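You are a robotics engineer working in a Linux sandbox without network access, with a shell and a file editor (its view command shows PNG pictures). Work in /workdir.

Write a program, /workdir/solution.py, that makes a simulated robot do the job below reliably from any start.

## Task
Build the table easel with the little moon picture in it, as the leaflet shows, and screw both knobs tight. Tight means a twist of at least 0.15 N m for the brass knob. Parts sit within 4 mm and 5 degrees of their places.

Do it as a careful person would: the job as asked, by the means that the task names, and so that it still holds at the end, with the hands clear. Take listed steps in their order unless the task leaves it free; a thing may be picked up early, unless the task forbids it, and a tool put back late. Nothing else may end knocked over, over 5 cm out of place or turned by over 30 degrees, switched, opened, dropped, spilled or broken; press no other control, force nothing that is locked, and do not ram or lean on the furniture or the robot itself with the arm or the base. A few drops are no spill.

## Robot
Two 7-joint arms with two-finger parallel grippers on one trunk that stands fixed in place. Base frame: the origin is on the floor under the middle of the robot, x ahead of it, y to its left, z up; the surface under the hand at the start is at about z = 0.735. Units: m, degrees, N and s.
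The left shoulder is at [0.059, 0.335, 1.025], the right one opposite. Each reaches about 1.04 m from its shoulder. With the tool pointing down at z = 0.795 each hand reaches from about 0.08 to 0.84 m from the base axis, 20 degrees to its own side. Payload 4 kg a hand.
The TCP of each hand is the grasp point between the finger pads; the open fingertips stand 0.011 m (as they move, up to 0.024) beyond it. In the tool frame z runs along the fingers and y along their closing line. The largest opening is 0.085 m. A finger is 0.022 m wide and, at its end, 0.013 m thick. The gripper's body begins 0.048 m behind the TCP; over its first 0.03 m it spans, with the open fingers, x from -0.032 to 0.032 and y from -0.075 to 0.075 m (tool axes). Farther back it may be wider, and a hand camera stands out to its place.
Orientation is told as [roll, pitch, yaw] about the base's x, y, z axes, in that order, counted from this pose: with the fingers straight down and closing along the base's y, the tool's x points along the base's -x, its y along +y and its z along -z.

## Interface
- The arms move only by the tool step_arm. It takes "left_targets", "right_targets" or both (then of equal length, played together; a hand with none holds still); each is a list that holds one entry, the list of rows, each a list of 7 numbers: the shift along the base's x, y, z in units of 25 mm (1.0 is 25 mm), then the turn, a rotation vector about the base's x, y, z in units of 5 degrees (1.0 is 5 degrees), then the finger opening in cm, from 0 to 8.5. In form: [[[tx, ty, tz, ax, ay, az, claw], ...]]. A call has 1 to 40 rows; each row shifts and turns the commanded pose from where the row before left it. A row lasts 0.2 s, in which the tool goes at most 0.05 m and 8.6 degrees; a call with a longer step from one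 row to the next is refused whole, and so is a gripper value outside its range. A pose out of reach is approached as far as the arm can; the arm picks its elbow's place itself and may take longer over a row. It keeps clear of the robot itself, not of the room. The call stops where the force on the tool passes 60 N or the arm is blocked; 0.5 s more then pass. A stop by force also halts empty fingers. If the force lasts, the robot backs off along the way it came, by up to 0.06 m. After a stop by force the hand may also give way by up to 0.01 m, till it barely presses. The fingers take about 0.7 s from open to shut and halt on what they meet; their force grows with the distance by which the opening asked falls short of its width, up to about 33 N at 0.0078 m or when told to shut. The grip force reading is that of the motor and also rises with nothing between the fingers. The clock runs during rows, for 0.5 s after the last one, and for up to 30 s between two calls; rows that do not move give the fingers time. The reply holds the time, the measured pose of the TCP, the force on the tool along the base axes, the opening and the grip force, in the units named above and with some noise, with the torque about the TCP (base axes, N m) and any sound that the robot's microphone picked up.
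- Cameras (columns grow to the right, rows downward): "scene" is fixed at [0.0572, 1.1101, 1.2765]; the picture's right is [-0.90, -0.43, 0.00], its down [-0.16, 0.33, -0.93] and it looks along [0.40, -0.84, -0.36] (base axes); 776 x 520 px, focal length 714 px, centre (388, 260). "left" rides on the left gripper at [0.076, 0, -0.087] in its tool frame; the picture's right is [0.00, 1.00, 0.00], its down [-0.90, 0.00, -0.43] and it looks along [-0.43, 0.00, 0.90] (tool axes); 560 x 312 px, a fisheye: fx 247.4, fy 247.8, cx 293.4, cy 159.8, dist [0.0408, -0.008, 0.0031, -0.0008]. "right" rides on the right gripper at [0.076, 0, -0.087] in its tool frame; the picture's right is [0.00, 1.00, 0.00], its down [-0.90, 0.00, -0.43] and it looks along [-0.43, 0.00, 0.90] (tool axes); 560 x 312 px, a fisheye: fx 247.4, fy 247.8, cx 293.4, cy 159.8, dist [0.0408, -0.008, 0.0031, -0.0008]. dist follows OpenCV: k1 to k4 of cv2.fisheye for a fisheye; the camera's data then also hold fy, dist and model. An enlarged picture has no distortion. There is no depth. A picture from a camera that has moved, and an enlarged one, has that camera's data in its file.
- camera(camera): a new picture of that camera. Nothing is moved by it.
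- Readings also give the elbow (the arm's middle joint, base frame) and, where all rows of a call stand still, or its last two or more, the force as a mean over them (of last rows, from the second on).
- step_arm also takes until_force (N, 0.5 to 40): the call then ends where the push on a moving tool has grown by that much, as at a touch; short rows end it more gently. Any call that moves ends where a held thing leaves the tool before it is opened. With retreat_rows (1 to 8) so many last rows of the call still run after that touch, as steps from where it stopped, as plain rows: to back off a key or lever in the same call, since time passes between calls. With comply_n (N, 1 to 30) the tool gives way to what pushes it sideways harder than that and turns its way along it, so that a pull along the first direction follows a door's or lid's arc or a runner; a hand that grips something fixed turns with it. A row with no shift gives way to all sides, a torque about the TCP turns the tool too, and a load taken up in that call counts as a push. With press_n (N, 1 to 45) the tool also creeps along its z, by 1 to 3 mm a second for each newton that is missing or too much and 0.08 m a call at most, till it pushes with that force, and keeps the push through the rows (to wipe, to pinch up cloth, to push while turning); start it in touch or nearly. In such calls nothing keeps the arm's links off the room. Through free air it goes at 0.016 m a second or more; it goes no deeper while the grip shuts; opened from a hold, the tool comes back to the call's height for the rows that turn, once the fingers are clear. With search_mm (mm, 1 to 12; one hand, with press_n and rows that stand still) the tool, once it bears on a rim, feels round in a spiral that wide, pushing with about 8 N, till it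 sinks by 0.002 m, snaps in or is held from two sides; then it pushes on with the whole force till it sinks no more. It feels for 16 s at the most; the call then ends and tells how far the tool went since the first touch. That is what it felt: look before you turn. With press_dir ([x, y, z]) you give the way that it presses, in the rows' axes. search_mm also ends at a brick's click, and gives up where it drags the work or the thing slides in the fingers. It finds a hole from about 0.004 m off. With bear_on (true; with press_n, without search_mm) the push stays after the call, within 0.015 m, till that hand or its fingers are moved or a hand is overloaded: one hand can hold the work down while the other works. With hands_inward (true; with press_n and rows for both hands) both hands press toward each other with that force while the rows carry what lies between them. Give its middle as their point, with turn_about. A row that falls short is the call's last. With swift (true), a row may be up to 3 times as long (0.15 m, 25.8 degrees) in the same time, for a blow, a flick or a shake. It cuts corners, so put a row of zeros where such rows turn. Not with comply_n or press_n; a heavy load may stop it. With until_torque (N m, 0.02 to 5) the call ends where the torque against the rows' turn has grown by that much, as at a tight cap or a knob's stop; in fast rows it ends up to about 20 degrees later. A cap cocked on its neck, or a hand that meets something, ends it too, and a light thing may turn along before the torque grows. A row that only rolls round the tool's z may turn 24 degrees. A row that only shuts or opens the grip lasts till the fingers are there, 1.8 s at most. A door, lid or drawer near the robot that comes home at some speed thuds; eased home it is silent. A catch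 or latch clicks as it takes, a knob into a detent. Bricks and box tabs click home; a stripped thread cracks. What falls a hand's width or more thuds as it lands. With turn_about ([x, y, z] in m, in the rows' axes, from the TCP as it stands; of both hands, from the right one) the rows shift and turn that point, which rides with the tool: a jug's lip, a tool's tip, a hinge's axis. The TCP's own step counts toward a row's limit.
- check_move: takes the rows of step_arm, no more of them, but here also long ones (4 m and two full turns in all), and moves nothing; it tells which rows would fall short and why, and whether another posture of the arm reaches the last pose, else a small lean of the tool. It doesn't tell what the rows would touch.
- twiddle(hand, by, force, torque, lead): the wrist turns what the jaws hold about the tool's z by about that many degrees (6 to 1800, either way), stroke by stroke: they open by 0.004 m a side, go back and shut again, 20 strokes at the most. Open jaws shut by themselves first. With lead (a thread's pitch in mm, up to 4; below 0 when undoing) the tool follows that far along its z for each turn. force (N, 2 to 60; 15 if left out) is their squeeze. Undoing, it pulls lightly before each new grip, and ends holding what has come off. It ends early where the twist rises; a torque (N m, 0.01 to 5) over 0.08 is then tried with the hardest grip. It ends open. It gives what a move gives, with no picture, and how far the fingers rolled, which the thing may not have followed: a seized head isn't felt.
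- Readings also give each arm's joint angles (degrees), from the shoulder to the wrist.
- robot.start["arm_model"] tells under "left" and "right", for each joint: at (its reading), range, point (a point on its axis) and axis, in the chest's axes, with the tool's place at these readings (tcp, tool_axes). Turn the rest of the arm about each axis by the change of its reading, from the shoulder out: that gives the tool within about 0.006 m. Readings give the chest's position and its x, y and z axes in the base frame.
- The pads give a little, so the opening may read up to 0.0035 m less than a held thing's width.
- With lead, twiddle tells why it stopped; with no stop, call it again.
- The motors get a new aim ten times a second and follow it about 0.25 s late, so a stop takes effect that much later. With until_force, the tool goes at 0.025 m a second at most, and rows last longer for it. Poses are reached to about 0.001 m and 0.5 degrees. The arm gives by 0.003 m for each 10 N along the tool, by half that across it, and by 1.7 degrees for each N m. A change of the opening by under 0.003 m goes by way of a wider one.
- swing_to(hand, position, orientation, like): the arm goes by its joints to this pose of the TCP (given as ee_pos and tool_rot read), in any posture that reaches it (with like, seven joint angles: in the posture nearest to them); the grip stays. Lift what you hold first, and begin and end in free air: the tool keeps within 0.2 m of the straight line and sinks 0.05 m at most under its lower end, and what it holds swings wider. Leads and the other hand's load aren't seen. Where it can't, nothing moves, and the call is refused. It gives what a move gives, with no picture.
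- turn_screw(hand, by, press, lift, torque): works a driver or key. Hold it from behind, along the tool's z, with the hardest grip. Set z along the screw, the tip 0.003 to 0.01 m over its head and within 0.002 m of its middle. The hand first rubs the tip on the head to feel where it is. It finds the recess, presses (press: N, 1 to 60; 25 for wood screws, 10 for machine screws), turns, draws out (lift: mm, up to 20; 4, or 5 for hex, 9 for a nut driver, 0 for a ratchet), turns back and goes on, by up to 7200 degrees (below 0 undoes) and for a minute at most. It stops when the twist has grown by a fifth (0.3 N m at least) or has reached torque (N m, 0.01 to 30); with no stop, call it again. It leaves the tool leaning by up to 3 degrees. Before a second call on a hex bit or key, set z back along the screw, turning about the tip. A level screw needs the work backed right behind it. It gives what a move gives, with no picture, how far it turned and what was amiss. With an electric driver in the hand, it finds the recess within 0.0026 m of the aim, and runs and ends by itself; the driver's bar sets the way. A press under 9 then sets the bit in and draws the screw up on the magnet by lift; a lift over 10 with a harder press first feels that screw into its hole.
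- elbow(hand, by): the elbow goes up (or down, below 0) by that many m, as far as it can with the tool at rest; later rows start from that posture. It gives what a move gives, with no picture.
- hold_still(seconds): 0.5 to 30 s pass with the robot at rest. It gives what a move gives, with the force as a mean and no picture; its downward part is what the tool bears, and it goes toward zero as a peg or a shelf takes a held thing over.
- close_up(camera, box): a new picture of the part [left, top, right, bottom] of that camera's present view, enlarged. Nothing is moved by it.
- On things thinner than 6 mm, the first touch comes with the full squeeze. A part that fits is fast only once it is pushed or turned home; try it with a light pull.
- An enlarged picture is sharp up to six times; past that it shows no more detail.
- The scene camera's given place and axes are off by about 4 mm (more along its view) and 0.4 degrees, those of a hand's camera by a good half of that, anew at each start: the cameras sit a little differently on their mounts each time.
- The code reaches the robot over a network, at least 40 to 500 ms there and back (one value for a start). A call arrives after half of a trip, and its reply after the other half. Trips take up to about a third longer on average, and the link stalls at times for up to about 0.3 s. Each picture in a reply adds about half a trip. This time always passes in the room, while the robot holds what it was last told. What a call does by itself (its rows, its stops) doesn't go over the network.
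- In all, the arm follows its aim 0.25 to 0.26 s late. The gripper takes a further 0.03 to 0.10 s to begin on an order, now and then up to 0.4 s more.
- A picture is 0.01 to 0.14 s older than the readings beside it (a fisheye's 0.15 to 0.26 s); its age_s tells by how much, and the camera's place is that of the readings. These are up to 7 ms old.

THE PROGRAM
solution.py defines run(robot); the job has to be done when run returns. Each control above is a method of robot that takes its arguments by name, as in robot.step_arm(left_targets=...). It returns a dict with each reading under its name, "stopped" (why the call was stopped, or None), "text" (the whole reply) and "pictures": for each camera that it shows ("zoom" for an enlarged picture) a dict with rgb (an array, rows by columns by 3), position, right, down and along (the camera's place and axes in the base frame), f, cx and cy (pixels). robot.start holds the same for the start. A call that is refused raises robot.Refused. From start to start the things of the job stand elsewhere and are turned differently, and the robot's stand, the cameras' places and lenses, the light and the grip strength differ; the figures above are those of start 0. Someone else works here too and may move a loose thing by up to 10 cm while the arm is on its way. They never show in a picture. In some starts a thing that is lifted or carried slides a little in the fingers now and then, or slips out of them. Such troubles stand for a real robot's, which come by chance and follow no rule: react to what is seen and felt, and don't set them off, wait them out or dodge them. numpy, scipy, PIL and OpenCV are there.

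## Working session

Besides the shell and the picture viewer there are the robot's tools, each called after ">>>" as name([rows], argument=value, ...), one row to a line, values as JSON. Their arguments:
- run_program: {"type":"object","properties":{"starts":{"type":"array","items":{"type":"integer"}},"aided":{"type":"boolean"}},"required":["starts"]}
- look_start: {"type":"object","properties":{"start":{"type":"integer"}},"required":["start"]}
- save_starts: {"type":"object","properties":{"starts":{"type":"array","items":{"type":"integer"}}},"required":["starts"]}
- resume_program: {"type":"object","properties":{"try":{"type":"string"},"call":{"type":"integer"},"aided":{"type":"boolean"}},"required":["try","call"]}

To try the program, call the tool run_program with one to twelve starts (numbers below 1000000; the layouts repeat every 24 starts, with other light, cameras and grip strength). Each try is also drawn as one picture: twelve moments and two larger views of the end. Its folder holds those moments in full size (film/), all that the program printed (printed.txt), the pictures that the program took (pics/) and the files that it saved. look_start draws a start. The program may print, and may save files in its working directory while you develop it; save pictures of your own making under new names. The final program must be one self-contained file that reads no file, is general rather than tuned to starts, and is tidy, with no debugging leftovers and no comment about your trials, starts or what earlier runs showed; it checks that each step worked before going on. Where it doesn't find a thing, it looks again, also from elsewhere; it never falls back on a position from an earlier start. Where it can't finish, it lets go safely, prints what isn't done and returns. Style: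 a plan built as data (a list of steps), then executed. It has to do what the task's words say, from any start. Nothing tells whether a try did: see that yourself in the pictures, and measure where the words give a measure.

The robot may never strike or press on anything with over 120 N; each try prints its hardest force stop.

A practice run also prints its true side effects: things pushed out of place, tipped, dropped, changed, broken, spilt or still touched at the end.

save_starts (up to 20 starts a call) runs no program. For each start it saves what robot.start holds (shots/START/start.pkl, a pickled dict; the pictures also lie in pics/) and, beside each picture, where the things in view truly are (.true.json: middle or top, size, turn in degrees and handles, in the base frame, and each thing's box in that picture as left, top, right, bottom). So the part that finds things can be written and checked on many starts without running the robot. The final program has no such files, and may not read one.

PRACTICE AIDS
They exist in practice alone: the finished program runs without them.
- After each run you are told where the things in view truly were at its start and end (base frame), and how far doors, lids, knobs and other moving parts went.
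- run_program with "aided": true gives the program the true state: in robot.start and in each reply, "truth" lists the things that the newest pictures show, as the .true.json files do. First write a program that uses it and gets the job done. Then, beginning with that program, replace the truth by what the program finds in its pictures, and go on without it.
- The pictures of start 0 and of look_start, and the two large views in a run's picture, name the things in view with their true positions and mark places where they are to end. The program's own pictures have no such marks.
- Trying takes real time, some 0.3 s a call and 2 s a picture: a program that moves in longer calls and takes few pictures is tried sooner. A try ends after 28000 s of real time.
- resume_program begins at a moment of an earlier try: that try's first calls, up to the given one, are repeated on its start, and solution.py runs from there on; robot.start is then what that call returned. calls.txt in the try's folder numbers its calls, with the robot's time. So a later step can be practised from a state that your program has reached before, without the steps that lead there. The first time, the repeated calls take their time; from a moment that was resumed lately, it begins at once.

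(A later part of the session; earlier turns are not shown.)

```bash
cd /workdir; cat dev/lib.py dev/sub.py dev/show.py; grep -h "refit" runs/026*/trace.txt | awk '{print}' | grep -E "True|False" | sed -E 's/\(.*\) moved \(.*\)//' | awk '{k=$2" "$3; if($2=="top"||($2=="picture"&&$3=="holder"))k=$2$3" "$4; c[k]++} END{for(k in c)print k,c[k]}' | sort; python3 - <<'E'
import sys; sys.path.insert(0,'dev')
from rl import *
for r in sorted(os.listdir('runs')):
    if r.startswith('026'): print(r, sorted(int(f.split('cp')[-1][:-4]) for f in glob.glob(f'runs/{r}/cp*.pkl')))
E
```

```text
import glob,sys,time,pickle
sys.path.insert(0,'/workdir/dev')
exec(compile(''.join(open(f).read() for f in sorted(glob.glob('/workdir/src/*.py'))),'/tmp/all.py','exec'))
open('/tmp/all.py','w').write(''.join(open(f).read() for f in sorted(glob.glob('/workdir/src/*.py'))))
np.set_printoptions(suppress=True,linewidth=200,precision=3)
def overlay(view,items,sc=1.0,blockers=Boxes()):
    im=np.ascontiguousarray((255*(view.image/255.)**.75).astype(np.uint8)[...,::-1]); im=cv2.resize(im,None,fx=sc,fy=sc)
    for shape,pose in items:
        if pose is None: continue
        p,al,m,w=match(shape,pose,view,blockers,2.4)
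        for u,mm,ww in zip((view.project(p)+.5)*sc-.5,m,w):
            cv2.circle(im,(int(u[0]*16),int(u[1]*16)),18,(255,0,0) if ww>.5 and abs(mm)<1.2 else (0,0,255),-1,cv2.LINE_AA,4)
    return im
def sheet(ims,cols,out='/tmp/m.png'):
    ims=list(ims)
    while len(ims)%cols: ims.append(ims[0]*0)
    cv2.imwrite(out,np.vstack([np.hstack(ims[i:i+cols]) for i in range(0,len(ims),cols)]))
def sub(f,a,b):
    f='/workdir/'+f; s=open(f).read(); assert s.count(a)==1,(f,a,s.count(a)); open(f,'w').write(s.replace(a,b))
from rl import *
# show.py run n1 n2 ... : views with believed parts overlaid (parts as after the last fit that used the view)
r=sys.argv[1]; D=views(r); F=records(r,'fits'); ims=[]
for n in map(int,sys.argv[2:]):
    v=mkview(D[n]); parts=v.parts
    for f in F:
        if n in [x[0] for x in f['views']]: parts=f['parts']
    inner=lambda k:Boxes.join(SH[a].inner.at(p) for j,(a,p) in enumerate(parts) if j!=k)
    sc=min(640/v.image.shape[1],480/v.image.shape[0]); im=cv2.resize(np.ascontiguousarray((255*(v.image/255.)**.75).astype(np.uint8)[...,::-1]),None,fx=sc,fy=sc); txt=''
    for k,(a,p) in enumerate(parts):
        wd=max(1.2,.6*v.pixels_per_mm(apply(p,SH[a].middle)))
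        pts,al,m,w=match(SH[a],p,v,inner(k),2*wd)
        for u,mm,ww in zip((v.project(pts)+.5)*sc-.5,m,w): cv2.circle(im,(int(u[0]*16),int(u[1]*16)),20,(255,0,0) if ww>.5 and abs(mm)<wd else (0,0,255),-1,cv2.LINE_AA,4)
        if len(pts)>5: txt+=' %s %.2f'%(a[:4],support(SH[a],p,[v],inner(k))[1])
    print(n,v.arm,v.image.shape,'px/mm %.1f'%v.pixels_per_mm(parts[0][1][:3,3]),txt); o=np.zeros((480,640,3),np.uint8); o[:im.shape[0],:im.shape[1]]=im; ims.append(o)
sheet(ims,2)
base False 17
base True 237
knob False 4
knob True 69
ledge False 4
ledge True 62
mast False 4
mast True 102
picture True 32
pictureholder False 2
pictureholder True 19
topbar False 1
topbar True 29
026_start24 [0, 12, 48, 89, 129, 208, 217, 236, 254, 273]
026_start25 [0, 14, 56, 91, 107, 144, 182, 203, 237, 272, 310, 441, 459, 479, 502]
026_start26 [0, 12, 50, 70, 109, 129, 168, 207, 228, 272, 290, 308]
026_start29 [0, 12, 50, 68, 93, 105, 122, 140]
026_start30 [0, 12, 46, 68, 94, 143, 177, 197, 232, 255, 293, 330, 366, 538, 544, 673, 691]
026_start32 [0, 12, 46, 63, 96, 119, 153, 192, 231, 266, 281, 287, 292, 297]
026_start36 [0, 12, 49, 66, 102, 126, 162, 201, 242, 278, 302, 309, 322, 357, 507, 524, 542, 560]
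026_start37 [0, 14, 46, 65, 100, 139, 162, 174, 208, 229, 264, 300, 336, 408, 411, 413, 415]
026_start39 [0, 12, 45, 64, 102, 136, 156, 190, 234, 243, 275, 312, 383, 402, 436]
026_start41 [0, 12, 51, 85, 123, 155, 175, 193, 212]
026_start43 [0, 14, 49, 67, 81, 82, 121, 156, 227, 247, 248, 265]
026_start51 [0, 14, 49, 83, 118, 153, 195, 229, 272, 364, 458, 547]
```

View /workdir/start0/pics/000_scene.png

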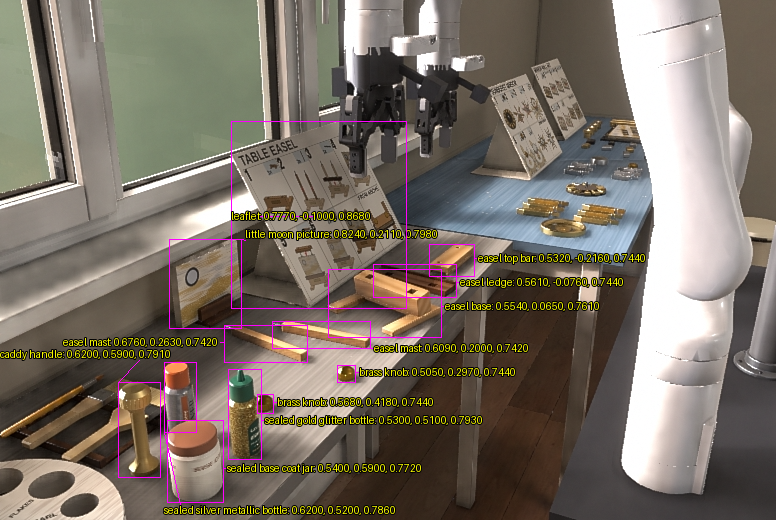

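```bash
cd /workdir; for r in runs/026*; do awk -v r=${r#runs/026_} '/^[0-9]/{n=$1; l=$NF} /refit.*False/{print r, n, $2,$3,$4, $(NF-3),$(NF-2),$(NF-1),$NF, l}' $r/trace.txt | cut -c1-170; done; grep -h TROUBLE runs/026*/trace.txt | cut -c1-110 | sort | uniq -c
```

```text
start24 48 picture holder False [0.52, 0.44, 0.41, 0.0] <find_parts/calibrate/park/travel/drive>
start24 217 picture holder False 0.0 0.0 0.0) [0.38] <mount/carry/pick_up/pick_up/_pic/picture>
start25 436 base False (420.0 0.0 0.0 0.0) [0.09] <attempt/action/screw_tight/confirm/_pic/picture>
start25 439 base False (420.0 0.0 0.0) [0.09, 0.2] <attempt/action/screw_tight/confirm/_pic/picture>
start25 441 base False (420.0 0.0) [0.09, 0.2, 0.11] <attempt/action/screw_tight/confirm/_pic/picture>
start29 89 mast False (624.2 0.0 0.0) [0.36, 0.15] <action/mount/carry_out/line_up/_pic/picture>
start29 91 mast False (624.2 0.0 0.0) [0.35, 0.15] <line_up/measure/watch_across/watch/_pic/picture>
start29 93 mast False (624.2 0.0 0.0) [0.35, 0.16] <line_up/measure/watch_across/watch/_pic/picture>
start29 105 mast False (550.6 0.0 0.0 0.0) [0.13] <action/mount/pick_up/pick_up/_pic/picture>
start30 90 base False (660.5 0.0 0.0) [0.0, 0.04] <action/mount/carry_out/line_up/_pic/picture>
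start30 92 base False (660.5 0.0 0.0) [0.0, 0.09] <line_up/measure/watch_across/watch/_pic/picture>
start30 94 base False (660.5 0.0 0.0) [0.0, 0.03] <line_up/measure/watch_across/watch/_pic/picture>
start30 544 base False (721.0 0.0 0.0 0.0) [0.09] <attempt/action/screw_tight/_pic/picture>
start30 668 base False (707.0 0.0 0.0 0.0) [0.15] <attempt/action/screw_tight/confirm/_pic/picture>
start30 671 base False (707.0 0.0 0.0) [0.15, 0.19] <attempt/action/screw_tight/confirm/_pic/picture>
start30 673 base False (707.0 0.0) [0.15, 0.19, 0.1] <attempt/action/screw_tight/confirm/_pic/picture>
start32 287 knob False (519.3 0.0 0.0 0.0) [0.4] <action/mount/pick_up/pick_up/_pic/picture>
start32 292 knob False (519.0 0.0 0.0 0.0) [0.33] <action/mount/pick_up/pick_up/_pic/picture>
start32 297 knob False (519.7 0.0 0.0 0.0) [0.26] <action/mount/pick_up/pick_up/_pic/picture>
start32 302 knob False (520.6 0.0 0.0 0.0) [0.15] <action/mount/pick_up/pick_up/_pic/picture>
start36 502 base False (563.4 0.0 0.0 0.0) [0.12] <attempt/action/screw_tight/confirm/_pic/picture>
start36 505 base False (563.4 0.0 0.0) [0.12, 0.17] <attempt/action/screw_tight/confirm/_pic/picture>
start36 507 base False (563.4 0.0) [0.12, 0.17, 0.07] <attempt/action/screw_tight/confirm/_pic/picture>
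start37 158 ledge False (531.2 0.0 0.0) [0.05, 0.09] <action/mount/carry_out/line_up/_pic/picture>
start37 160 ledge False (531.2 0.0 0.0) [0.04, 0.11] <line_up/measure/watch_across/watch/_pic/picture>
start37 162 ledge False (531.2 0.0 0.0) [0.04, 0.29] <line_up/measure/watch_across/watch/_pic/picture>
start37 174 ledge False (515.1 0.0 0.0 0.0) [0.1] <action/mount/pick_up/pick_up/_pic/picture>
start37 401 base False (563.4 0.0 0.0 0.0) [0.08] <attempt/action/screw_tight/confirm/_pic/picture>
start37 404 base False (563.4 0.0 0.0) [0.08, 0.19] <attempt/action/screw_tight/confirm/_pic/picture>
start37 408 base False (563.4 0.0) [0.08, 0.19, 0.11] <attempt/action/screw_tight/confirm/_pic/picture>
start39 243 top bar False 0.0 0.0 0.0) [0.0] <action/mount/pick_up/pick_up/_pic/picture>
start39 379 base False (563.9 0.0 0.0 0.0) [0.09] <attempt/action/screw_tight/confirm/_pic/picture>
      1 !! TROUBLE the base is not plain to see mount/carry_out/line_up/measure
      1 !! TROUBLE the easel is no longer where it was screw_tight
      1 !! TROUBLE the fingers did not close on the knob mount/carry/pick_up/pick_up
      4 !! TROUBLE the knob does not go in mount/carry_out
      1 !! TROUBLE the knob does not sit in its place mount/carry_out/confirm
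      4 !! TROUBLE the knob does not sit in its place screw_tight/confirm
      4 !! TROUBLE the knob is no longer where it was mount/pick_up/pick_up/check_loose
      1 !! TROUBLE the knob is not between the fingers screw_tight/run_down/regrip
     10 !! TROUBLE the knob is not in sight screw_tight/review/search_table
      4 !! TROUBLE the knob is out of reach screw_tight
      1 !! TROUBLE the knob slipped out of the fingers mount/carry_out/go/travel/drive/order
      1 !! TROUBLE the ledge does not go in mount/carry_out
      1 !! TROUBLE the ledge is no longer where it was mount/pick_up/pick_up/check_loose
      5 !! TROUBLE the ledge is not in sight mount/review/search_table
      1 !! TROUBLE the ledge is not plain to see mount/carry_out/line_up/measure
      1 !! TROUBLE the ledge slipped out of the fingers mount/carry_out/go/travel/drive/order
      1 !! TROUBLE the ledge slipped out of the fingers mount/carry_out/push_home/feel/drive/order
      1 !! TROUBLE the ledge slipped out of the fingers mount/pick_up/pick_up/drive/order
      1 !! TROUBLE the left arm did not get through mount/review/park/travel
      1 !! TROUBLE the left arm has no clear way mount/pick_up/pick_up/go
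      1 !! TROUBLE the mast is no longer where it was mount/pick_up/pick_up/check_loose
      3 !! TROUBLE the mast is not in sight mount/review/search_table
      1 !! TROUBLE the mast is not plain to see mount/carry_out/line_up/measure
      1 !! TROUBLE the mast slipped out of the fingers mount/carry_out/go/travel/drive/order
      1 !! TROUBLE the mast slipped out of the fingers mount/pick_up/pick_up/drive/order
      1 !! TROUBLE the picture does not sit in its place mount/carry_out/confirm
      1 !! TROUBLE the picture holder is no longer where it was mount/carry/pick_up/pick_up/check_loose
      4 !! TROUBLE the picture holder is not in sight mount/review/search_table
      3 !! TROUBLE the picture is not in sight mount/review/search_table
      1 !! TROUBLE the right arm did not get through mount/review/park/travel
      1 !! TROUBLE the top bar is no longer where it was mount/pick_up/pick_up/check_loose
```

```bash
cd /workdir; grep -H TROUBLE runs/026*/trace.txt | grep -E "does not go in|out of reach|no clear way|not between|does not sit|did not close" | sed 's/runs.026_//; s/.trace.txt//' | cut -c1-120 | uniq -c; dev/tr.sh 026_start51 272 364 170 | sed -n 1,200p | grep -E "MOVE|refit|feel|start_thread|push|TROUBLE|sits" | head -50
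```

```text
      1 start25:!! TROUBLE the knob does not sit in its place screw_tight/confirm
      1 start26:!! TROUBLE the picture does not sit in its place mount/carry_out/confirm
      1 start30:!! TROUBLE the knob is not between the fingers screw_tight/run_down/regrip
      1 start30:!! TROUBLE the knob does not sit in its place screw_tight/confirm
      1 start36:!! TROUBLE the left arm has no clear way mount/pick_up/pick_up/go
      1 start36:!! TROUBLE the fingers did not close on the knob mount/carry/pick_up/pick_up
      1 start36:!! TROUBLE the knob does not sit in its place screw_tight/confirm
      1 start37:!! TROUBLE the knob does not sit in its place screw_tight/confirm
      4 start37:!! TROUBLE the knob is out of reach screw_tight
      1 start43:!! TROUBLE the ledge does not go in mount/carry_out
      1 start51:!! TROUBLE the knob does not sit in its place mount/carry_out/confirm
      4 start51:!! TROUBLE the knob does not go in mount/carry_out
   refit base True (536.9 -29.3 735.2 | -0.1 0.0 92.8) moved (0.1 -0.5 0.1 | 0.0 0.0 0.3) [0.58 0.5 0.73]
   sits knob False (-0.2 0.3 -0.1 | 0.0 0.0 0.0) [0.83 0.78 0.88]
!! TROUBLE the knob does not sit in its place mount/carry_out/confirm
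   MOVE knob left grip (0.0 0.0 25.2 | 180.0 0.0 -0.0) from (577.0 206.4 735.0 | -0.0 -0.0 3.9) to (514.0 -80.4 917.3 | -0.0 -10.7 2.8) mount
   refit knob True (576.4 206.6 735.0 | -0.0 0.0 4.5) moved (-0.6 0.2 -0.0 | 0.0 0.0 0.7) [0.92]
   refit knob True (576.3 206.7 735.0 | -0.0 0.0 4.5) moved (-0.1 0.1 -0.0 | -0.0 0.0 -0.0) [0.94]
284 t647.1 {until_force: 6}  L n7 p[576.3 206.9 759.6] r[-0.2 0.0 -175.6] F[1.5 -0.4 0.1] T[-0.03 0.01 -0.01] w44.1   <pick_up/feel>
   refit base True (537.7 -29.0 735.2 | -0.1 0.0 93.0) moved (0.3 -0.8 -0.0 | 0.0 -0.0 0.2) [0.35 0.62]
   refit knob True (505.6 -80.8 961.2 | -0.2 -10.7 2.8) moved (-0.0 -0.2 -0.4 | 0.0 -0.0 -0.0) [0.88 0.23]
   refit base True (537.6 -28.7 735.2 | -0.1 0.0 93.1) moved (0.3 0.1 -0.0 | -0.0 0.0 0.1) [0.31 0.63 0.66]
   refit knob True (511.3 -80.3 939.5 | -0.2 -10.7 3.3) moved (0.3 -0.2 0.0 | -0.0 -0.0 -0.0) [0.89 0.25 0.52]
299 t680.1 {until_torque: 0.3}  L n10 p[505.7 -80.0 964.4] r[10.6 -0.2 -84.9] F[-0.6 0.5 1.8] T[0.01 -0.02 0.0] w26.0   <start_thread/roll>
300 t681.3 L n2 p[507.6 -82.5 964.2] r[10.8 -0.6 -85.1] F[-3.1 1.3 14.1] T[0.02 0.09 0.0] w26.0   <start_thread/settle>
301 t682.6 L n2 p[506.3 -81.6 963.8] r[10.9 -0.6 -84.9] F[-4.5 -0.6 18.8] T[-0.03 0.03 0.0] w26.0   <start_thread/settle>
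302 t683.8 L n2 p[506.8 -80.8 961.8] r[10.9 -0.7 -84.9] F[-4.4 -0.3 20.8] T[0.01 0.06 0.01] w26.0   <start_thread/settle>
303 t685.0 L n2 p[506.6 -80.3 961.6] r[10.3 -0.3 -85.0] F[-3.7 0.8 20.0] T[0.02 0.02 0.01] w26.0   <start_thread/settle>
304 t688.0 {until_force: 3}  L n19 p[507.0 -81.1 957.2] r[10.3 -0.4 -85.0] F[-0.5 0.4 2.5] T[0.01 -0.02 -0.01] w26.0 STOP[row 11 (left hand): touch]  <start_thread/feel>
   refit base True (537.6 -26.4 735.2 | -0.1 0.0 93.0) moved (2.3 -0.1 -0.0 | -0.0 0.0 -0.1) [0.27 0.45]
   refit knob True (504.4 -80.4 967.0 | 0.3 -10.6 2.8) moved (-1.1 0.4 5.8 | -0.0 0.0 0.0) [0.86 0.49]
   refit base True (538.5 -29.2 735.2 | -0.1 0.0 93.2) moved (-2.9 -0.8 -0.0 | 0.0 0.0 0.1) [0.23 0.56 0.61]
   refit knob True (511.2 -78.5 941.7 | 0.0 -10.6 3.3) moved (0.7 -0.3 1.4 | 0.0 -0.0 0.0) [0.91 0.52 0.55]
328 t748.9 {until_torque: 0.3}  L n10 p[508.3 -79.8 957.1] r[10.6 -0.5 -84.3] F[-0.8 1.3 4.0] T[0.02 0.01 -0.01] w26.0   <start_thread/roll>
329 t750.1 L n2 p[509.1 -81.3 957.2] r[10.8 -0.9 -84.4] F[-3.4 0.6 13.7] T[0.02 0.05 -0.01] w26.0   <start_thread/settle>
330 t751.4 L n2 p[508.8 -81.1 957.0] r[10.7 -0.8 -84.4] F[-3.9 0.7 21.5] T[0.0 0.09 -0.01] w26.0   <start_thread/settle>
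331 t752.6 L n2 p[508.8 -81.5 956.9] r[10.8 -0.9 -84.4] F[-5.5 0.7 22.7] T[0.0 0.11 -0.04] w26.0   <start_thread/settle>
332 t753.8 L n2 p[508.9 -81.2 956.9] r[10.7 -0.9 -84.4] F[-5.3 0.5 22.8] T[-0.02 0.09 0.01] w26.0   <start_thread/settle>
333 t755.3 {until_force: 3}  L n20 p[509.6 -81.4 957.6] r[10.7 -0.9 -84.4] F[-1.5 1.0 2.8] T[0.03 0.03 -0.04] w26.0 STOP[row 3 (left hand): touch]  <start_thread/feel>
   refit base True (539.3 -28.8 735.2 | -0.1 0.0 93.7) moved (0.4 -0.8 -0.0 | -0.0 0.0 0.5) [0.23 0.59]
   refit knob True (508.5 -81.1 961.5 | -0.1 -11.0 3.0) moved (0.3 0.1 -0.1 | 0.0 -0.0 0.0) [0.91 0.76]
   refit base True (539.1 -29.1 735.1 | -0.1 0.0 93.6) moved (-0.3 0.2 -0.0 | -0.0 -0.0 -0.1) [0.12 0.62 0.71]
   refit knob True (512.3 -80.7 939.8 | 0.0 -10.6 3.9) moved (-0.2 0.0 0.2 | 0.0 -0.0 0.0) [0.89 0.76 0.69]
350 t806.2 {until_torque: 0.3}  L n10 p[509.6 -81.0 957.6] r[11.2 -0.5 -83.4] F[-0.4 -0.2 3.3] T[0.04 0.0 -0.01] w26.0   <start_thread/roll>
351 t807.5 L n2 p[510.5 -82.3 957.6] r[11.4 -0.9 -83.5] F[-2.5 0.9 15.3] T[0.06 0.1 -0.01] w26.0   <start_thread/settle>
352 t808.7 L n2 p[510.0 -81.7 957.0] r[11.6 -0.9 -83.4] F[-3.7 0.4 22.1] T[0.04 0.1 0.01] w26.0   <start_thread/settle>
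353 t810.0 L n2 p[509.6 -81.9 956.7] r[11.5 -0.7 -83.3] F[-4.9 -0.6 23.5] T[0.11 0.09 0.05] w26.0   <start_thread/settle>
354 t811.2 L n2 p[509.3 -82.0 956.6] r[11.5 -0.7 -83.3] F[-4.7 0.1 24.4] T[0.08 0.08 -0.01] w26.0   <start_thread/settle>
355 t812.9 {until_force: 3}  L n20 p[509.0 -81.5 956.8] r[11.4 -0.7 -83.3] F[-1.2 0.3 2.4] T[0.02 0.04 -0.01] w26.0 STOP[row 4 (left hand): touch]  <start_thread/feel>
!! TROUBLE the knob does not go in mount/carry_out
```

```bash
cd /workdir; cp -r src /tmp/src_v3b; cp -r src dev/src_v3; python3 - <<'E'
import sys; sys.path.insert(0,'dev')
from sub import sub
f='src/10_geometry.py'
sub(f,'''class Boxes:
    """A set''','''def tilt_between(a, b):
    """The angle between two directions."""
    return np.degrees(np.arccos(np.clip(a @ b, -1, 1)))


def about(point, change):
    """The same change of pose, with its turn made about a point."""
    return frame(point) @ change @ frame(-np.asarray(point))


def tipping(a, b):
    """The least turn that brings one direction onto another."""
    return spin(unit(cross(a, b)), tilt_between(a, b))


class Boxes:
    """A set''')
f='src/20_shapes.py'
sub(f,'''PLATE = 0.012
''','''PLATE = 0.012
ALL_ROUND = range(0, 360, 30)
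''')
sub(f,'''    """A rigid thing: its boxes, edges and colour, how it rests, and its broad piece that shows from above."""

    def __init__(self, name, boxes, edges, colour=None, rest=np.eye(4), inset=0.9):
        self.name, self.boxes, self.edges = name, boxes, np.concatenate(edges)
        self.colour, self.rest, self.top = colour, rest, (self, np.eye(4))
        self.inner = boxes.grown(-inset * MM)
        self.core = (self.inner.corners()[0] + self.inner.poses[0, :3, 3]) / 2
        self.middle = self.core.mean(0)
''','''    """A rigid thing: its boxes, edges and colour, and its broad piece that shows from above.

    `rests` are the ways it can lie, each with the number of quarter turns that bring it to the first, its
    usual one. After any of the `spins` about its z it looks the same.
    """

    def __init__(self, name, boxes, edges, colour=None, rests=((0, np.eye(4)),), spins=(0,), inset=0.9):
        self.name, self.boxes, self.edges = name, boxes, np.concatenate(edges)
        self.colour, self.rests, self.spins = colour, rests, spins
        self.rest, self.top = rests[0][1], (self, np.eye(4))
        self.inner = boxes.grown(-inset * MM)
        self.core = (self.inner.corners()[0] + self.inner.poses[0, :3, 3]) / 2
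        self.middle, self.lengthwise = self.core.mean(0), np.eye(3)[boxes.halves[0].argmax()]

    def laid(self, pose):
        """The nearest way to rest on the table: its number of quarter turns, and the pose."""
        turns, rest = max(((turns, rest @ spin(Z, angle)) for turns, rest in self.rests for angle in self.spins),
                          key=lambda way: way[1][2, :3] @ pose[2, :3])
        level = pose @ about(self.middle, tipping(rest[2, :3], pose[2, :3]))
        return turns, shift(z=TABLE_Z + rest[2, 3] - level[2, 3]) @ level

    def near(self, a, b, metres, degrees):
        """Whether two poses of the thing are about the same."""
        turn = tilt_between(a[:3, 2], b[:3, 2]) if len(self.spins) > 1 else angle_between(a, b)
        return turn < degrees and np.linalg.norm(apply(a, self.middle) - apply(b, self.middle)) < metres

    def lies_flat(self, pose):
        return self.near(pose, self.laid(pose)[1], 2 * MM, 4)
''')
sub(f,'''def base_shape():''','''def resting(boxes, *ways):
    """Rests on the table, from their numbers of quarter turns and their orientations."""
    return [(turns, shift(z=-boxes.at(turn).corners()[..., 2].min()) @ turn) for turns, turn in ways]


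def slat_rests(boxes, overturned):
    """A slat is righted by way of standing it on one end."""
    return resting(boxes, (0, np.eye(4)), (2, spin(X, overturned)), (2, spin(X, 90)), (2, spin(X, -90)),
                   (1, spin(Y, 90)), (1, spin(Y, -90)))


def base_shape():''')
sub(f,'''pale_wood, shift(z=0.007) @ spin(Y, 90))''','''pale_wood, resting(wood, (0, spin(Y, 90))), (0, 90, 180, 270))''')
sub(f,'''*holes], dark_wood)''','''*holes], dark_wood, slat_rests(boxes, 189))''')
sub(f,'''*holes], pale_wood)''','''*holes], pale_wood, slat_rests(boxes, 180))''')
sub(f,'''*moon], rest=shift(z=0.008))''','''*moon], rests=[(0, shift(z=0.008))] + resting(
        boxes, (0, np.eye(4)), (1, spin(X, -90)), (1, spin(X, 90))))''')
sub(f,'''    foot = circle(np.eye(4), 12.6, 24)
    foot[:, 2], foot[:, 3] = unit(foot[:, 0]), -Z
    return Shape('knob', Boxes.spans((-12, 12, -12, 12, 0, 18)), [turned(side + dome), foot], brass, inset=3.5)''',
'''    foot = circle(np.eye(4), 12.6, 24)
    foot[:, 2], foot[:, 3] = unit(foot[:, 0]), -Z
    rests = (0, np.eye(4)), (1, shift(z=0.0128) @ spin(Y, 90)), (2, shift(z=0.018) @ spin(Y, 180))
    return Shape('knob', Boxes.spans((-12, 12, -12, 12, 0, 18)), [turned(side + dome), foot], brass, rests,
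                 ALL_ROUND, inset=3.5)''')
E
cd dev; python3 - <<'E'
from lib import *
for s in (LEDGE,BAR,MAST,PICTURE,KNOB):
    for t,r in s.rests:
        c=s.boxes.at(r).corners()[...,2].ravel(); print(s.name,t,np.sort(c)[[0,2,4]]*1e3, c.max()*1e3, s.laid(on_table(.5,0,30)@shift(z=.01)@r@spin(Y,5))[0], s.lies_flat(on_table(.5,0,30)@r))
E
```

```text
ledge 0 [ 0.  0. 12.] 18.000000000000004 0 True
ledge 2 [0.    0.018 0.801] 18.578942083871574 2 True
ledge 2 [0. 0. 0.] 43.00000000000001 2 True
ledge 2 [ 0.  0. 38.] 43.00000000000001 2 True
ledge 1 [0. 0. 0.] 170.0 1 True
ledge 1 [0. 0. 0.] 170.0 1 True
top bar 0 [0. 0. 0.] 18.000000000000004 0 True
top bar 2 [ 0.  0. 12.] 18.000000000000007 2 True
top bar 2 [0. 0. 0.] 43.00000000000001 2 True
top bar 2 [0. 0. 0.] 43.0 2 True
top bar 1 [0. 0. 0.] 140.0 1 True
top bar 1 [0. 0. 0.] 140.0 1 True
mast 0 [0.  0.  4.5] 14.00000000000001 0 True
picture 0 [  8.   8. 118.] 118.0 0 True
picture 0 [  0.   0. 110.] 110.0 0 False
picture 1 [ 0.  0. 15.] 15.000000000000007 1 True
picture 1 [ 0.  0. 15.] 15.000000000000007 1 True
knob 0 [ 0.  0. 18.] 18.000000000000004 0 True
knob 1 [ 0.8  0.8 24.8] 24.800000000000004 1 True
knob 2 [-0. -0. 18.] 18.000000000000004 2 True
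```

```bash
cd /workdir; python3 - <<'E'
import sys; sys.path.insert(0,'dev')
from sub import sub
f='src/25_vision.py'
s=open(f).read()
a=s.index('def best_fit('); b=s.index('def table_grid(')
s=s[:a]+'''def best_fit(shape, guesses, views, blockers, tolerance=0.6, allowed=lambda pose: True, enough=ENOUGH_EDGES, **options):
    """Of several guesses, the fitted pose that the views bear out best, or None; in a near tie, the first."""
    poses = list(filter(allowed, (fit(shape, guess, views, blockers, **options) for guess in filter(allowed, guesses))))
    rated = [(*support(shape, pose, views, blockers, tolerance), k) for k, pose in enumerate(poses)]
    borne_out = [(evidence + 2 * (k == 0), k) for evidence, share, k in rated if share > enough]
    return poses[max(borne_out)[1]] if borne_out else None


'''+s[b:]
a=s.index('def peaks('); b=s.index('def clutter(')
s=s[:a]+'''def peaks(score, count, apart):
    score = score.copy()
    for _ in range(count):
        _, best, _, (column, row) = cv2.minMaxLoc(score)
        if best > 0.15:
            yield best, (row, column)
        cv2.circle(score, (column, row), apart, 0, -1)


def edge_maps(views, blockers, grid):
    """For each of eight directions, how plainly the views show an edge at the points of a level grid."""
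    maps, seen = np.zeros((8, *grid.shape[:2]), np.float32), 0
    for view in views:
        flat, shown = np.log(view.sample(view.project(grid)) + 60), shown_on_grid(view, grid, blockers)
        gx, gy = cv2.Sobel(flat, -1, 1, 0), cv2.Sobel(flat, -1, 0, 1)
        slopes = [np.linalg.norm(gx * np.sin(a) - gy * np.cos(a), axis=2) for a in np.arange(8) * np.pi / 8]
        for k in range(8):
            plain = ((slopes[k] - slopes[k - 4] - 0.15) / 0.6).clip(0, 1).astype(np.float32)
            maps[k] += shown * cv2.GaussianBlur(cv2.dilate(plain, None), (0, 0), 0.8)
        seen = seen + shown
    return maps / np.maximum(seen, 1)


def top_rim(shape, rest):
    """Points and directions of the edges round the top of a thing at rest."""
    points = apply(rest, shape.edges[:, 0])
    tangents, one, other = (shape.edges[:, k] @ rest[:3, :3].T for k in (1, 2, 3))
    level = tangents.any(1) & (np.abs(tangents[:, 2]) < 0.3) & (np.maximum(one[:, 2], other[:, 2]) > 0.7)
    rim = level & (points[:, 2] > points[level, 2].max() - 0.007)
    return points[rim], tangents[rim]


def guess_by_outline(shape, stances, views, blockers, area, cell=0.0025, layer=0.005):
    """Scored poses at which the rim of the thing's top lies on edges in the views.

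    A stance is a rest, the slope at which the thing leans, and its height over the table.
    """
    spots, pad, yaws = table_grid(area, cell, 0), int(0.1 / cell), np.arange(0, 360, 5)
    rows, columns = spots.shape[:2]

    @functools.lru_cache(None)
    def maps(level):
        return np.pad(edge_maps(views, blockers, spots + level * layer * Z), ((0, 0), (pad, pad), (pad, pad)))

    for rest, slope, height in stances:
        points, tangents = top_rim(shape, rest)
        middle = (points.max(0) + points.min(0)) / 2
        lean = shift(z=height + middle[2] + np.ptp(points[:, 0]) / 2 * np.sin(np.radians(slope))) @ spin(Y, slope)
        rim, scores = apply(lean, points - middle), []
        for yaw in yaws:
            cells = np.round(apply(spin(Z, yaw), rim) / (cell, cell, layer)).astype(int) + (pad, pad, 0)
            ways = np.round((heading(tangents.T) + yaw) / 22.5).astype(int) % 8
            scores.append(sum(maps(level)[way, j:j + rows, i:i + columns] for (i, j, level), way in zip(cells, ways)))
        for (score, at), flip in itertools.product(peaks(np.max(scores, axis=0) / len(rim), 5, int(0.015 / cell)), (0, 180)):
            yaw = yaws[np.argmax([found[at] for found in scores])]
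            yield score, on_table(*spots[at][:2], yaw) @ lean @ spin(Z, flip) @ shift(*-middle) @ rest


def guess_by_colour(shape, stances, views, blockers, area, cell=0.0025):
    """Scored poses at which a small round thing lies on a spot of its colour."""
    for rest, _, height in stances:
        middle = apply(rest, shape.middle)
        grid = table_grid(area, cell, height + middle[2])
        shown = [shown_on_grid(view, grid, blockers) for view in views]
        spots = sum(s * shape.colour(*view.tint(view.project(grid))) for s, view in zip(shown, views))
        spots = spots / np.maximum(sum(shown), 1)
        spots = cv2.GaussianBlur(spots, (0, 0), 0.006 / cell) - cv2.GaussianBlur(spots, (0, 0), 0.02 / cell)
        for score, at in peaks(spots, 4, int(0.02 / cell)):
            for turn in range(0, 360, 120 if abs(rest[2, 2]) > 0.5 else 45):
                yield score, on_table(*grid[at][:2], turn) @ shift(2 * MM, 0, height) @ shift(*-middle[:2]) @ rest


def guess(shape, stances, views, blockers, area):
    """Poses at which a thing may lie in an area of the table, the likeliest first."""
    scored = (guess_by_colour if shape is KNOB else guess_by_outline)(shape, stances, views, blockers, area)
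    return [pose for _, pose in sorted(scored, key=lambda option: -option[0])]


def has_room(shape, pose, blockers):
    return shape.boxes.at(pose).gap(blockers) > -6 * MM


def search(shape, views, blockers, area, tolerance=0.6):
    """The pose of a thing that rests somewhere on the table in its usual way, or None."""
    top, where = shape.top
    guesses = [pose @ inverse(where) for pose in guess(top, [(shape.rest @ where, 0, 0)], views, blockers, area)]
    return best_fit(shape, guesses, views, blockers, tolerance, lambda pose: has_room(shape, pose, blockers),
                    windows=MEDIUM if shape is KNOB else COARSE)


'''+s[b:]
s=s.replace('''FINE = (3, 2, 1.2, 0.8)
''','''MEDIUM = (5, 3, 2, 1)
FINE = (3, 2, 1.2, 0.8)
''').replace('''ON_TABLE = (20, 20, 0.05, 0.02, 0.02, 15)
''','''ON_TABLE = (20, 20, 0.05, 0.02, 0.02, 15)
ANYHOW = (20, 20, 6, 6, 6, 15)
''')
open(f,'w').write(s)
sub('src/10_geometry.py','import copy\n','import copy\nimport functools\n')
E
sed -i 's/COARSE\[2:\]/MEDIUM/g' src/*.py dev/tail.py; sed -n 1,40p dev/ds.py; cat > dev/u1.py <<'E'
# initial search regression on recorded runs
from rl import *
r=sys.argv[1]; D=views(r); cps=sorted(int(f.split('cp')[-1][:-4]) for f in glob.glob(f'/workdir/runs/{r}/cp*.pkl')); w=checkpoint(r,cps[2])
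mounts={a.name:a.mount for a in w.arms}
V=[mkview(d,mounts[d['arm']]) for n,d in sorted(D.items()) if n<=cps[2] and cv2.imdecode(d['jpg'],1).shape[1]>1.3*cv2.imdecode(d['jpg'],1).shape[0] and d['focal']<800]
known=w.parts; w.parts=[]; out=[]; t0=time.time()
for sh in KIT:
    p=search(sh,V,w.screens(None),w.area,3.5 if sh is BASE else .6)
    if p is None: out.append(sh.name+':NONE'); continue
    k=min((q for q in known if q.shape is sh),key=lambda q:distance(q.pose,p))
    out.append('%s:%.1f/%.1f'%(sh.name[:4],distance(k.pose,p)*1e3,0 if sh is KNOB else angle_between(k.pose,p))); w.parts.append(Part(sh,p))
    if sh is PICTURE: w.parts.append(Part(HOLDER,p@inverse(PICTURE.rest)))
print(r,len(V),' '.join(out),'%.0fs'%(time.time()-t0))
E
cd dev; ./kall.sh u1.py $(ls ../runs | grep 026_)
```

```text
import pickle,glob,numpy as np,cv2,sys,json
STARTS=[1,2,3,4,5,6,7,8,11,12,13,15,17,19]
def load(s):
    f=glob.glob(f'/workdir/runs/00[89]_start{s}/log.pkl')[0]
    return pickle.load(open(f,'rb'))
026_start24 0 base:NONE picture:NONE ledge:NONE top bar:NONE mast:NONE mast:NONE knob:NONE knob:NONE 2s
026_start25 0 base:NONE picture:NONE ledge:NONE top bar:NONE mast:NONE mast:NONE knob:NONE knob:NONE 3s
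026_start26 0 base:NONE picture:NONE ledge:NONE top bar:NONE mast:NONE mast:NONE knob:NONE knob:NONE 2s
026_start29 0 base:NONE picture:NONE ledge:NONE top bar:NONE mast:NONE mast:NONE knob:NONE knob:NONE 3s
026_start30 0 base:NONE picture:NONE ledge:NONE top bar:NONE mast:NONE mast:NONE knob:NONE knob:NONE 2s
026_start36 0 base:NONE picture:NONE ledge:NONE top bar:NONE mast:NONE mast:NONE knob:NONE knob:NONE 2s
026_start32 0 base:NONE picture:NONE ledge:NONE top bar:NONE mast:NONE mast:NONE knob:NONE knob:NONE 2s
026_start37 0 base:NONE picture:NONE ledge:NONE top bar:NONE mast:NONE mast:NONE knob:NONE knob:NONE 2s
026_start39 0 base:NONE picture:NONE ledge:NONE top bar:NONE mast:NONE mast:NONE knob:NONE knob:NONE 2s
026_start41 0 base:NONE picture:NONE ledge:NONE top bar:NONE mast:NONE mast:NONE knob:NONE knob:NONE 2s
026_start43 0 base:NONE picture:NONE ledge:NONE top bar:NONE mast:NONE mast:NONE knob:NONE knob:NONE 2s
026_start51 0 base:NONE picture:NONE ledge:NONE top bar:NONE mast:NONE mast:NONE knob:NONE knob:NONE 2s
```

```bash
cd /workdir/dev; python3 - <<'E'
from rl import *
D=views('026_start24')
for n,d in sorted(D.items())[:20]: print(n,d['arm'],cv2.imdecode(d['jpg'],1).shape,round(d['focal']))
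E
```

```text
3 left (560, 560, 3) 350
4 right (560, 560, 3) 350
7 left (560, 560, 3) 350
8 right (560, 560, 3) 350
11 left (560, 560, 3) 350
12 right (560, 560, 3) 350
14 left (560, 560, 3) 350
16 left (560, 560, 3) 350
18 left (560, 560, 3) 350
21 right (560, 560, 3) 350
23 right (560, 560, 3) 350
26 left (560, 560, 3) 574
31 left (560, 560, 3) 550
35 left (560, 560, 3) 574
38 right (560, 560, 3) 569
43 right (560, 560, 3) 576
47 right (560, 560, 3) 520
49 left (560, 560, 3) 350
50 right (560, 560, 3) 350
52 left (560, 560, 3) 630
```

```bash
cd /workdir/dev; sed -i "s/ and cv2.imdecode(d\['jpg'\],1).shape\[1\]>1.3\*cv2.imdecode(d\['jpg'\],1).shape\[0\] and d\['focal'\]<800/ and d['focal']<355/" u1.py; ./kall.sh u1.py $(ls ../runs | grep 026_)
```

```text
026_start25 0 base:NONE picture:NONE ledge:NONE top bar:NONE mast:NONE mast:NONE knob:NONE knob:NONE 2s
026_start26 0 base:NONE picture:NONE ledge:NONE top bar:NONE mast:NONE mast:NONE knob:NONE knob:NONE 3s
026_start24 11 base:0.0/0.0 pict:0.0/0.0 ledg:0.0/0.0 top :0.0/0.0 mast:0.0/0.0 mast:0.0/0.0 knob:0.1/0.0 knob:0.0/0.0 13s
026_start30 0 base:NONE picture:NONE ledge:NONE top bar:NONE mast:NONE mast:NONE knob:NONE knob:NONE 2s
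026_start29 11 base:0.1/0.1 pict:0.0/0.0 ledg:0.0/0.0 top :0.0/0.0 mast:0.0/0.0 mast:0.0/0.0 knob:0.1/0.0 knob:0.0/0.0 13s
026_start36 0 base:NONE picture:NONE ledge:NONE top bar:NONE mast:NONE mast:NONE knob:NONE knob:NONE 2s
026_start37 0 base:NONE picture:NONE ledge:NONE top bar:NONE mast:NONE mast:NONE knob:NONE knob:NONE 2s
026_start39 0 base:NONE picture:NONE ledge:NONE top bar:NONE mast:NONE mast:NONE knob:NONE knob:NONE 2s
026_start32 11 base:0.1/0.0 pict:0.0/0.0 ledg:0.0/0.0 top :0.0/0.0 mast:0.0/0.0 mast:0.0/0.0 knob:0.0/0.0 knob:0.3/0.0 12s
026_start41 11 base:0.1/0.0 pict:0.0/0.0 ledg:0.0/0.0 top :0.0/0.0 mast:0.0/0.0 mast:0.0/0.0 knob:0.0/0.0 knob:0.1/0.0 13s
026_start43 11 base:0.1/0.0 pict:0.0/0.0 ledg:0.0/0.0 top :0.0/0.0 mast:0.0/0.0 mast:0.0/0.0 knob:0.0/0.0 knob:0.1/0.0 13s
026_start51 0 base:NONE picture:NONE ledge:NONE top bar:NONE mast:NONE mast:NONE knob:NONE knob:NONE 3s
```

```bash
cd /workdir/dev; sed -i "s/d\['focal'\]<355/d['focal']<400/" u1.py; ./kall.sh u1.py 026_start25 026_start26 026_start30 026_start36 026_start37 026_start39 026_start51
cat > u2.py <<'E'
# contrast variant on holder views
from rl import *
for r in sorted(os.listdir('../runs')):
    if not r.startswith('026'): continue
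    D=views(r)
    for f in records(r,'fits'):
        if f['name']!='picture holder' or len(f['views'])>1: continue
        v=mkview(D[f['views'][0][0]]); scr=Boxes.join(SH[a].inner.at(p) for j,(a,p) in enumerate(f['parts']) if j!=f['k'])
        o=[]
        for dark in (60,25,10):
            lib.DARK=dark
            p=fit(HOLDER,f['before'],[v],scr,(6,6,.05,.02,.02,4),windows=MEDIUM); o.append('%.2f(%.1f)'%(support(HOLDER,p,[v],scr,.8)[1],distance(p,f['before'])*1e3))
        print(r,v.n,o)
E
cd ..; python3 - <<'E'
import sys; sys.path.insert(0,'dev')
from sub import sub
sub('src/25_vision.py',"(profile[:, 1:-1].mean(2) + 60)","(profile[:, 1:-1].mean(2) + DARK)")
sub('src/25_vision.py',"GLARE = 245\n","DARK, GLARE = 60, 245\n")
E
cd dev; python3 u2.py; python3 show.py 026_start24 217 221
```

```text
026_start25 0 base:NONE picture:NONE ledge:NONE top bar:NONE mast:NONE mast:NONE knob:NONE knob:NONE 2s
026_start26 0 base:NONE picture:NONE ledge:NONE top bar:NONE mast:NONE mast:NONE knob:NONE knob:NONE 2s
026_start30 0 base:NONE picture:NONE ledge:NONE top bar:NONE mast:NONE mast:NONE knob:NONE knob:NONE 2s
026_start36 0 base:NONE picture:NONE ledge:NONE top bar:NONE mast:NONE mast:NONE knob:NONE knob:NONE 2s
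026_start39 0 base:NONE picture:NONE ledge:NONE top bar:NONE mast:NONE mast:NONE knob:NONE knob:NONE 2s
026_start37 0 base:NONE picture:NONE ledge:NONE top bar:NONE mast:NONE mast:NONE knob:NONE knob:NONE 2s
026_start51 0 base:NONE picture:NONE ledge:NONE top bar:NONE mast:NONE mast:NONE knob:NONE knob:NONE 2s
026_start24 217 ['0.43(0.6)', '0.68(0.6)', '0.78(0.7)']
217 left (560, 560, 3) px/mm 5.4  pict 0.69 pict 0.38
221 left (560, 560, 3) px/mm 0.7  base 0.75 pict 0.76 pict 0.52 ledg 0.76 mast 0.70 mast 0.49 knob 0.74 knob 0.83Traceback (most recent call last):
  File "/workdir/dev/u2.py", line 8, in <module>
    v=mkview(D[f['views'][0][0]]); scr=Boxes.join(SH[a].inner.at(p) for j,(a,p) in enumerate(f['parts']) if j!=f['k'])
             ~^^^^^^^^^^^^^^^^^^
KeyError: 190
```

View /tmp/m.png

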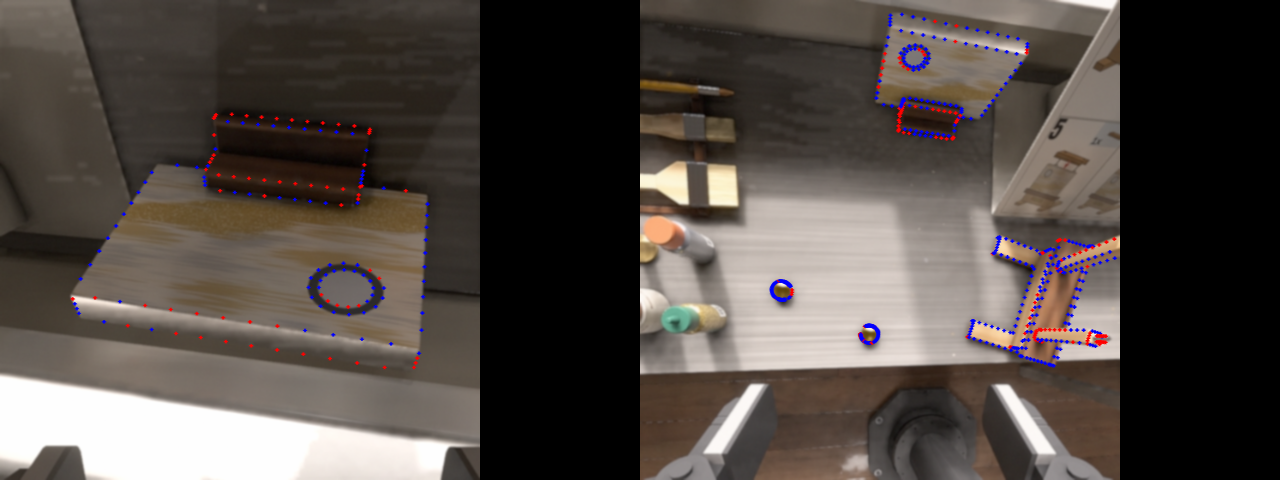

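```bash
cd /workdir/dev; cat > u2.py <<'E'
from rl import *
from collections import defaultdict
res=defaultdict(list); rng=np.random.default_rng(0)
for r in sys.argv[1:]:
    D=views(r)
    for f in records(r,'fits'):
        if not f['ok'] and f['name']!='picture holder' or len(f['views'])>1 or f['views'][0][0] not in D or f['name']=='base': continue
        v=mkview(D[f['views'][0][0]]); scr=Boxes.join(SH[a].inner.at(p) for j,(a,p) in enumerate(f['parts']) if j!=f['k']); sh=SH[f['name']]
        offs=[shift(*(unit(rng.normal(size=2))*.03))@f['pose']@about(sh.middle,spin(f['pose'][2,:3],rng.choice([-25,25]))) for k in range(4)]
        for dark in (60,25):
            lib.DARK=dark
            g=lambda p:support(sh,fit(sh,p,[v],scr,(6,6,.05,.02,.02,4),windows=MEDIUM),[v],scr,.8)[1]
            res[f['name'],dark,'true'].append(g(f['pose'])); res[f['name'],dark,'false']+=[g(o) for o in offs]
for k in sorted(res): print(k,len(res[k]),np.percentile(res[k],[0,10,50,90,100]).round(2))
E
python3 u2.py 026_start24 026_start29 026_start32 026_start41 026_start43
```

```text
('knob', 25, 'false') 8 [0.   0.01 0.01 0.02 0.02]
('knob', 25, 'true') 2 [0.95 0.96 0.96 0.96 0.96]
('knob', 60, 'false') 8 [0.   0.01 0.01 0.02 0.02]
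('knob', 60, 'true') 2 [0.95 0.95 0.95 0.95 0.95]
('ledge', 25, 'false') 48 [0.04 0.07 0.11 0.15 0.22]
('ledge', 25, 'true') 12 [0.88 0.89 0.9  0.91 0.94]
('ledge', 60, 'false') 48 [0.04 0.06 0.09 0.13 0.18]
('ledge', 60, 'true') 12 [0.84 0.84 0.86 0.88 0.88]
('mast', 25, 'false') 88 [0.01 0.01 0.05 0.11 0.16]
('mast', 25, 'true') 22 [0.73 0.79 0.9  0.97 0.98]
('mast', 60, 'false') 88 [0.01 0.01 0.04 0.11 0.16]
('mast', 60, 'true') 22 [0.69 0.76 0.87 0.97 0.98]
('picture', 25, 'false') 8 [0.12 0.12 0.2  0.32 0.32]
('picture', 25, 'true') 2 [0.97 0.97 0.97 0.97 0.97]
('picture', 60, 'false') 8 [0.11 0.11 0.12 0.26 0.28]
('picture', 60, 'true') 2 [0.97 0.97 0.97 0.97 0.97]
('picture holder', 25, 'false') 4 [0.16 0.16 0.2  0.26 0.27]
('picture holder', 25, 'true') 1 [0.68 0.68 0.68 0.68 0.68]
('picture holder', 60, 'false') 4 [0.08 0.09 0.11 0.18 0.19]
('picture holder', 60, 'true') 1 [0.43 0.43 0.43 0.43 0.43]
('top bar', 25, 'false') 8 [0.04 0.04 0.08 0.11 0.11]
('top bar', 25, 'true') 2 [0.96 0.96 0.97 0.98 0.98]
('top bar', 60, 'false') 8 [0.04 0.04 0.08 0.1  0.11]
('top bar', 60, 'true') 2 [0.97 0.97 0.98 0.99 0.99]
```

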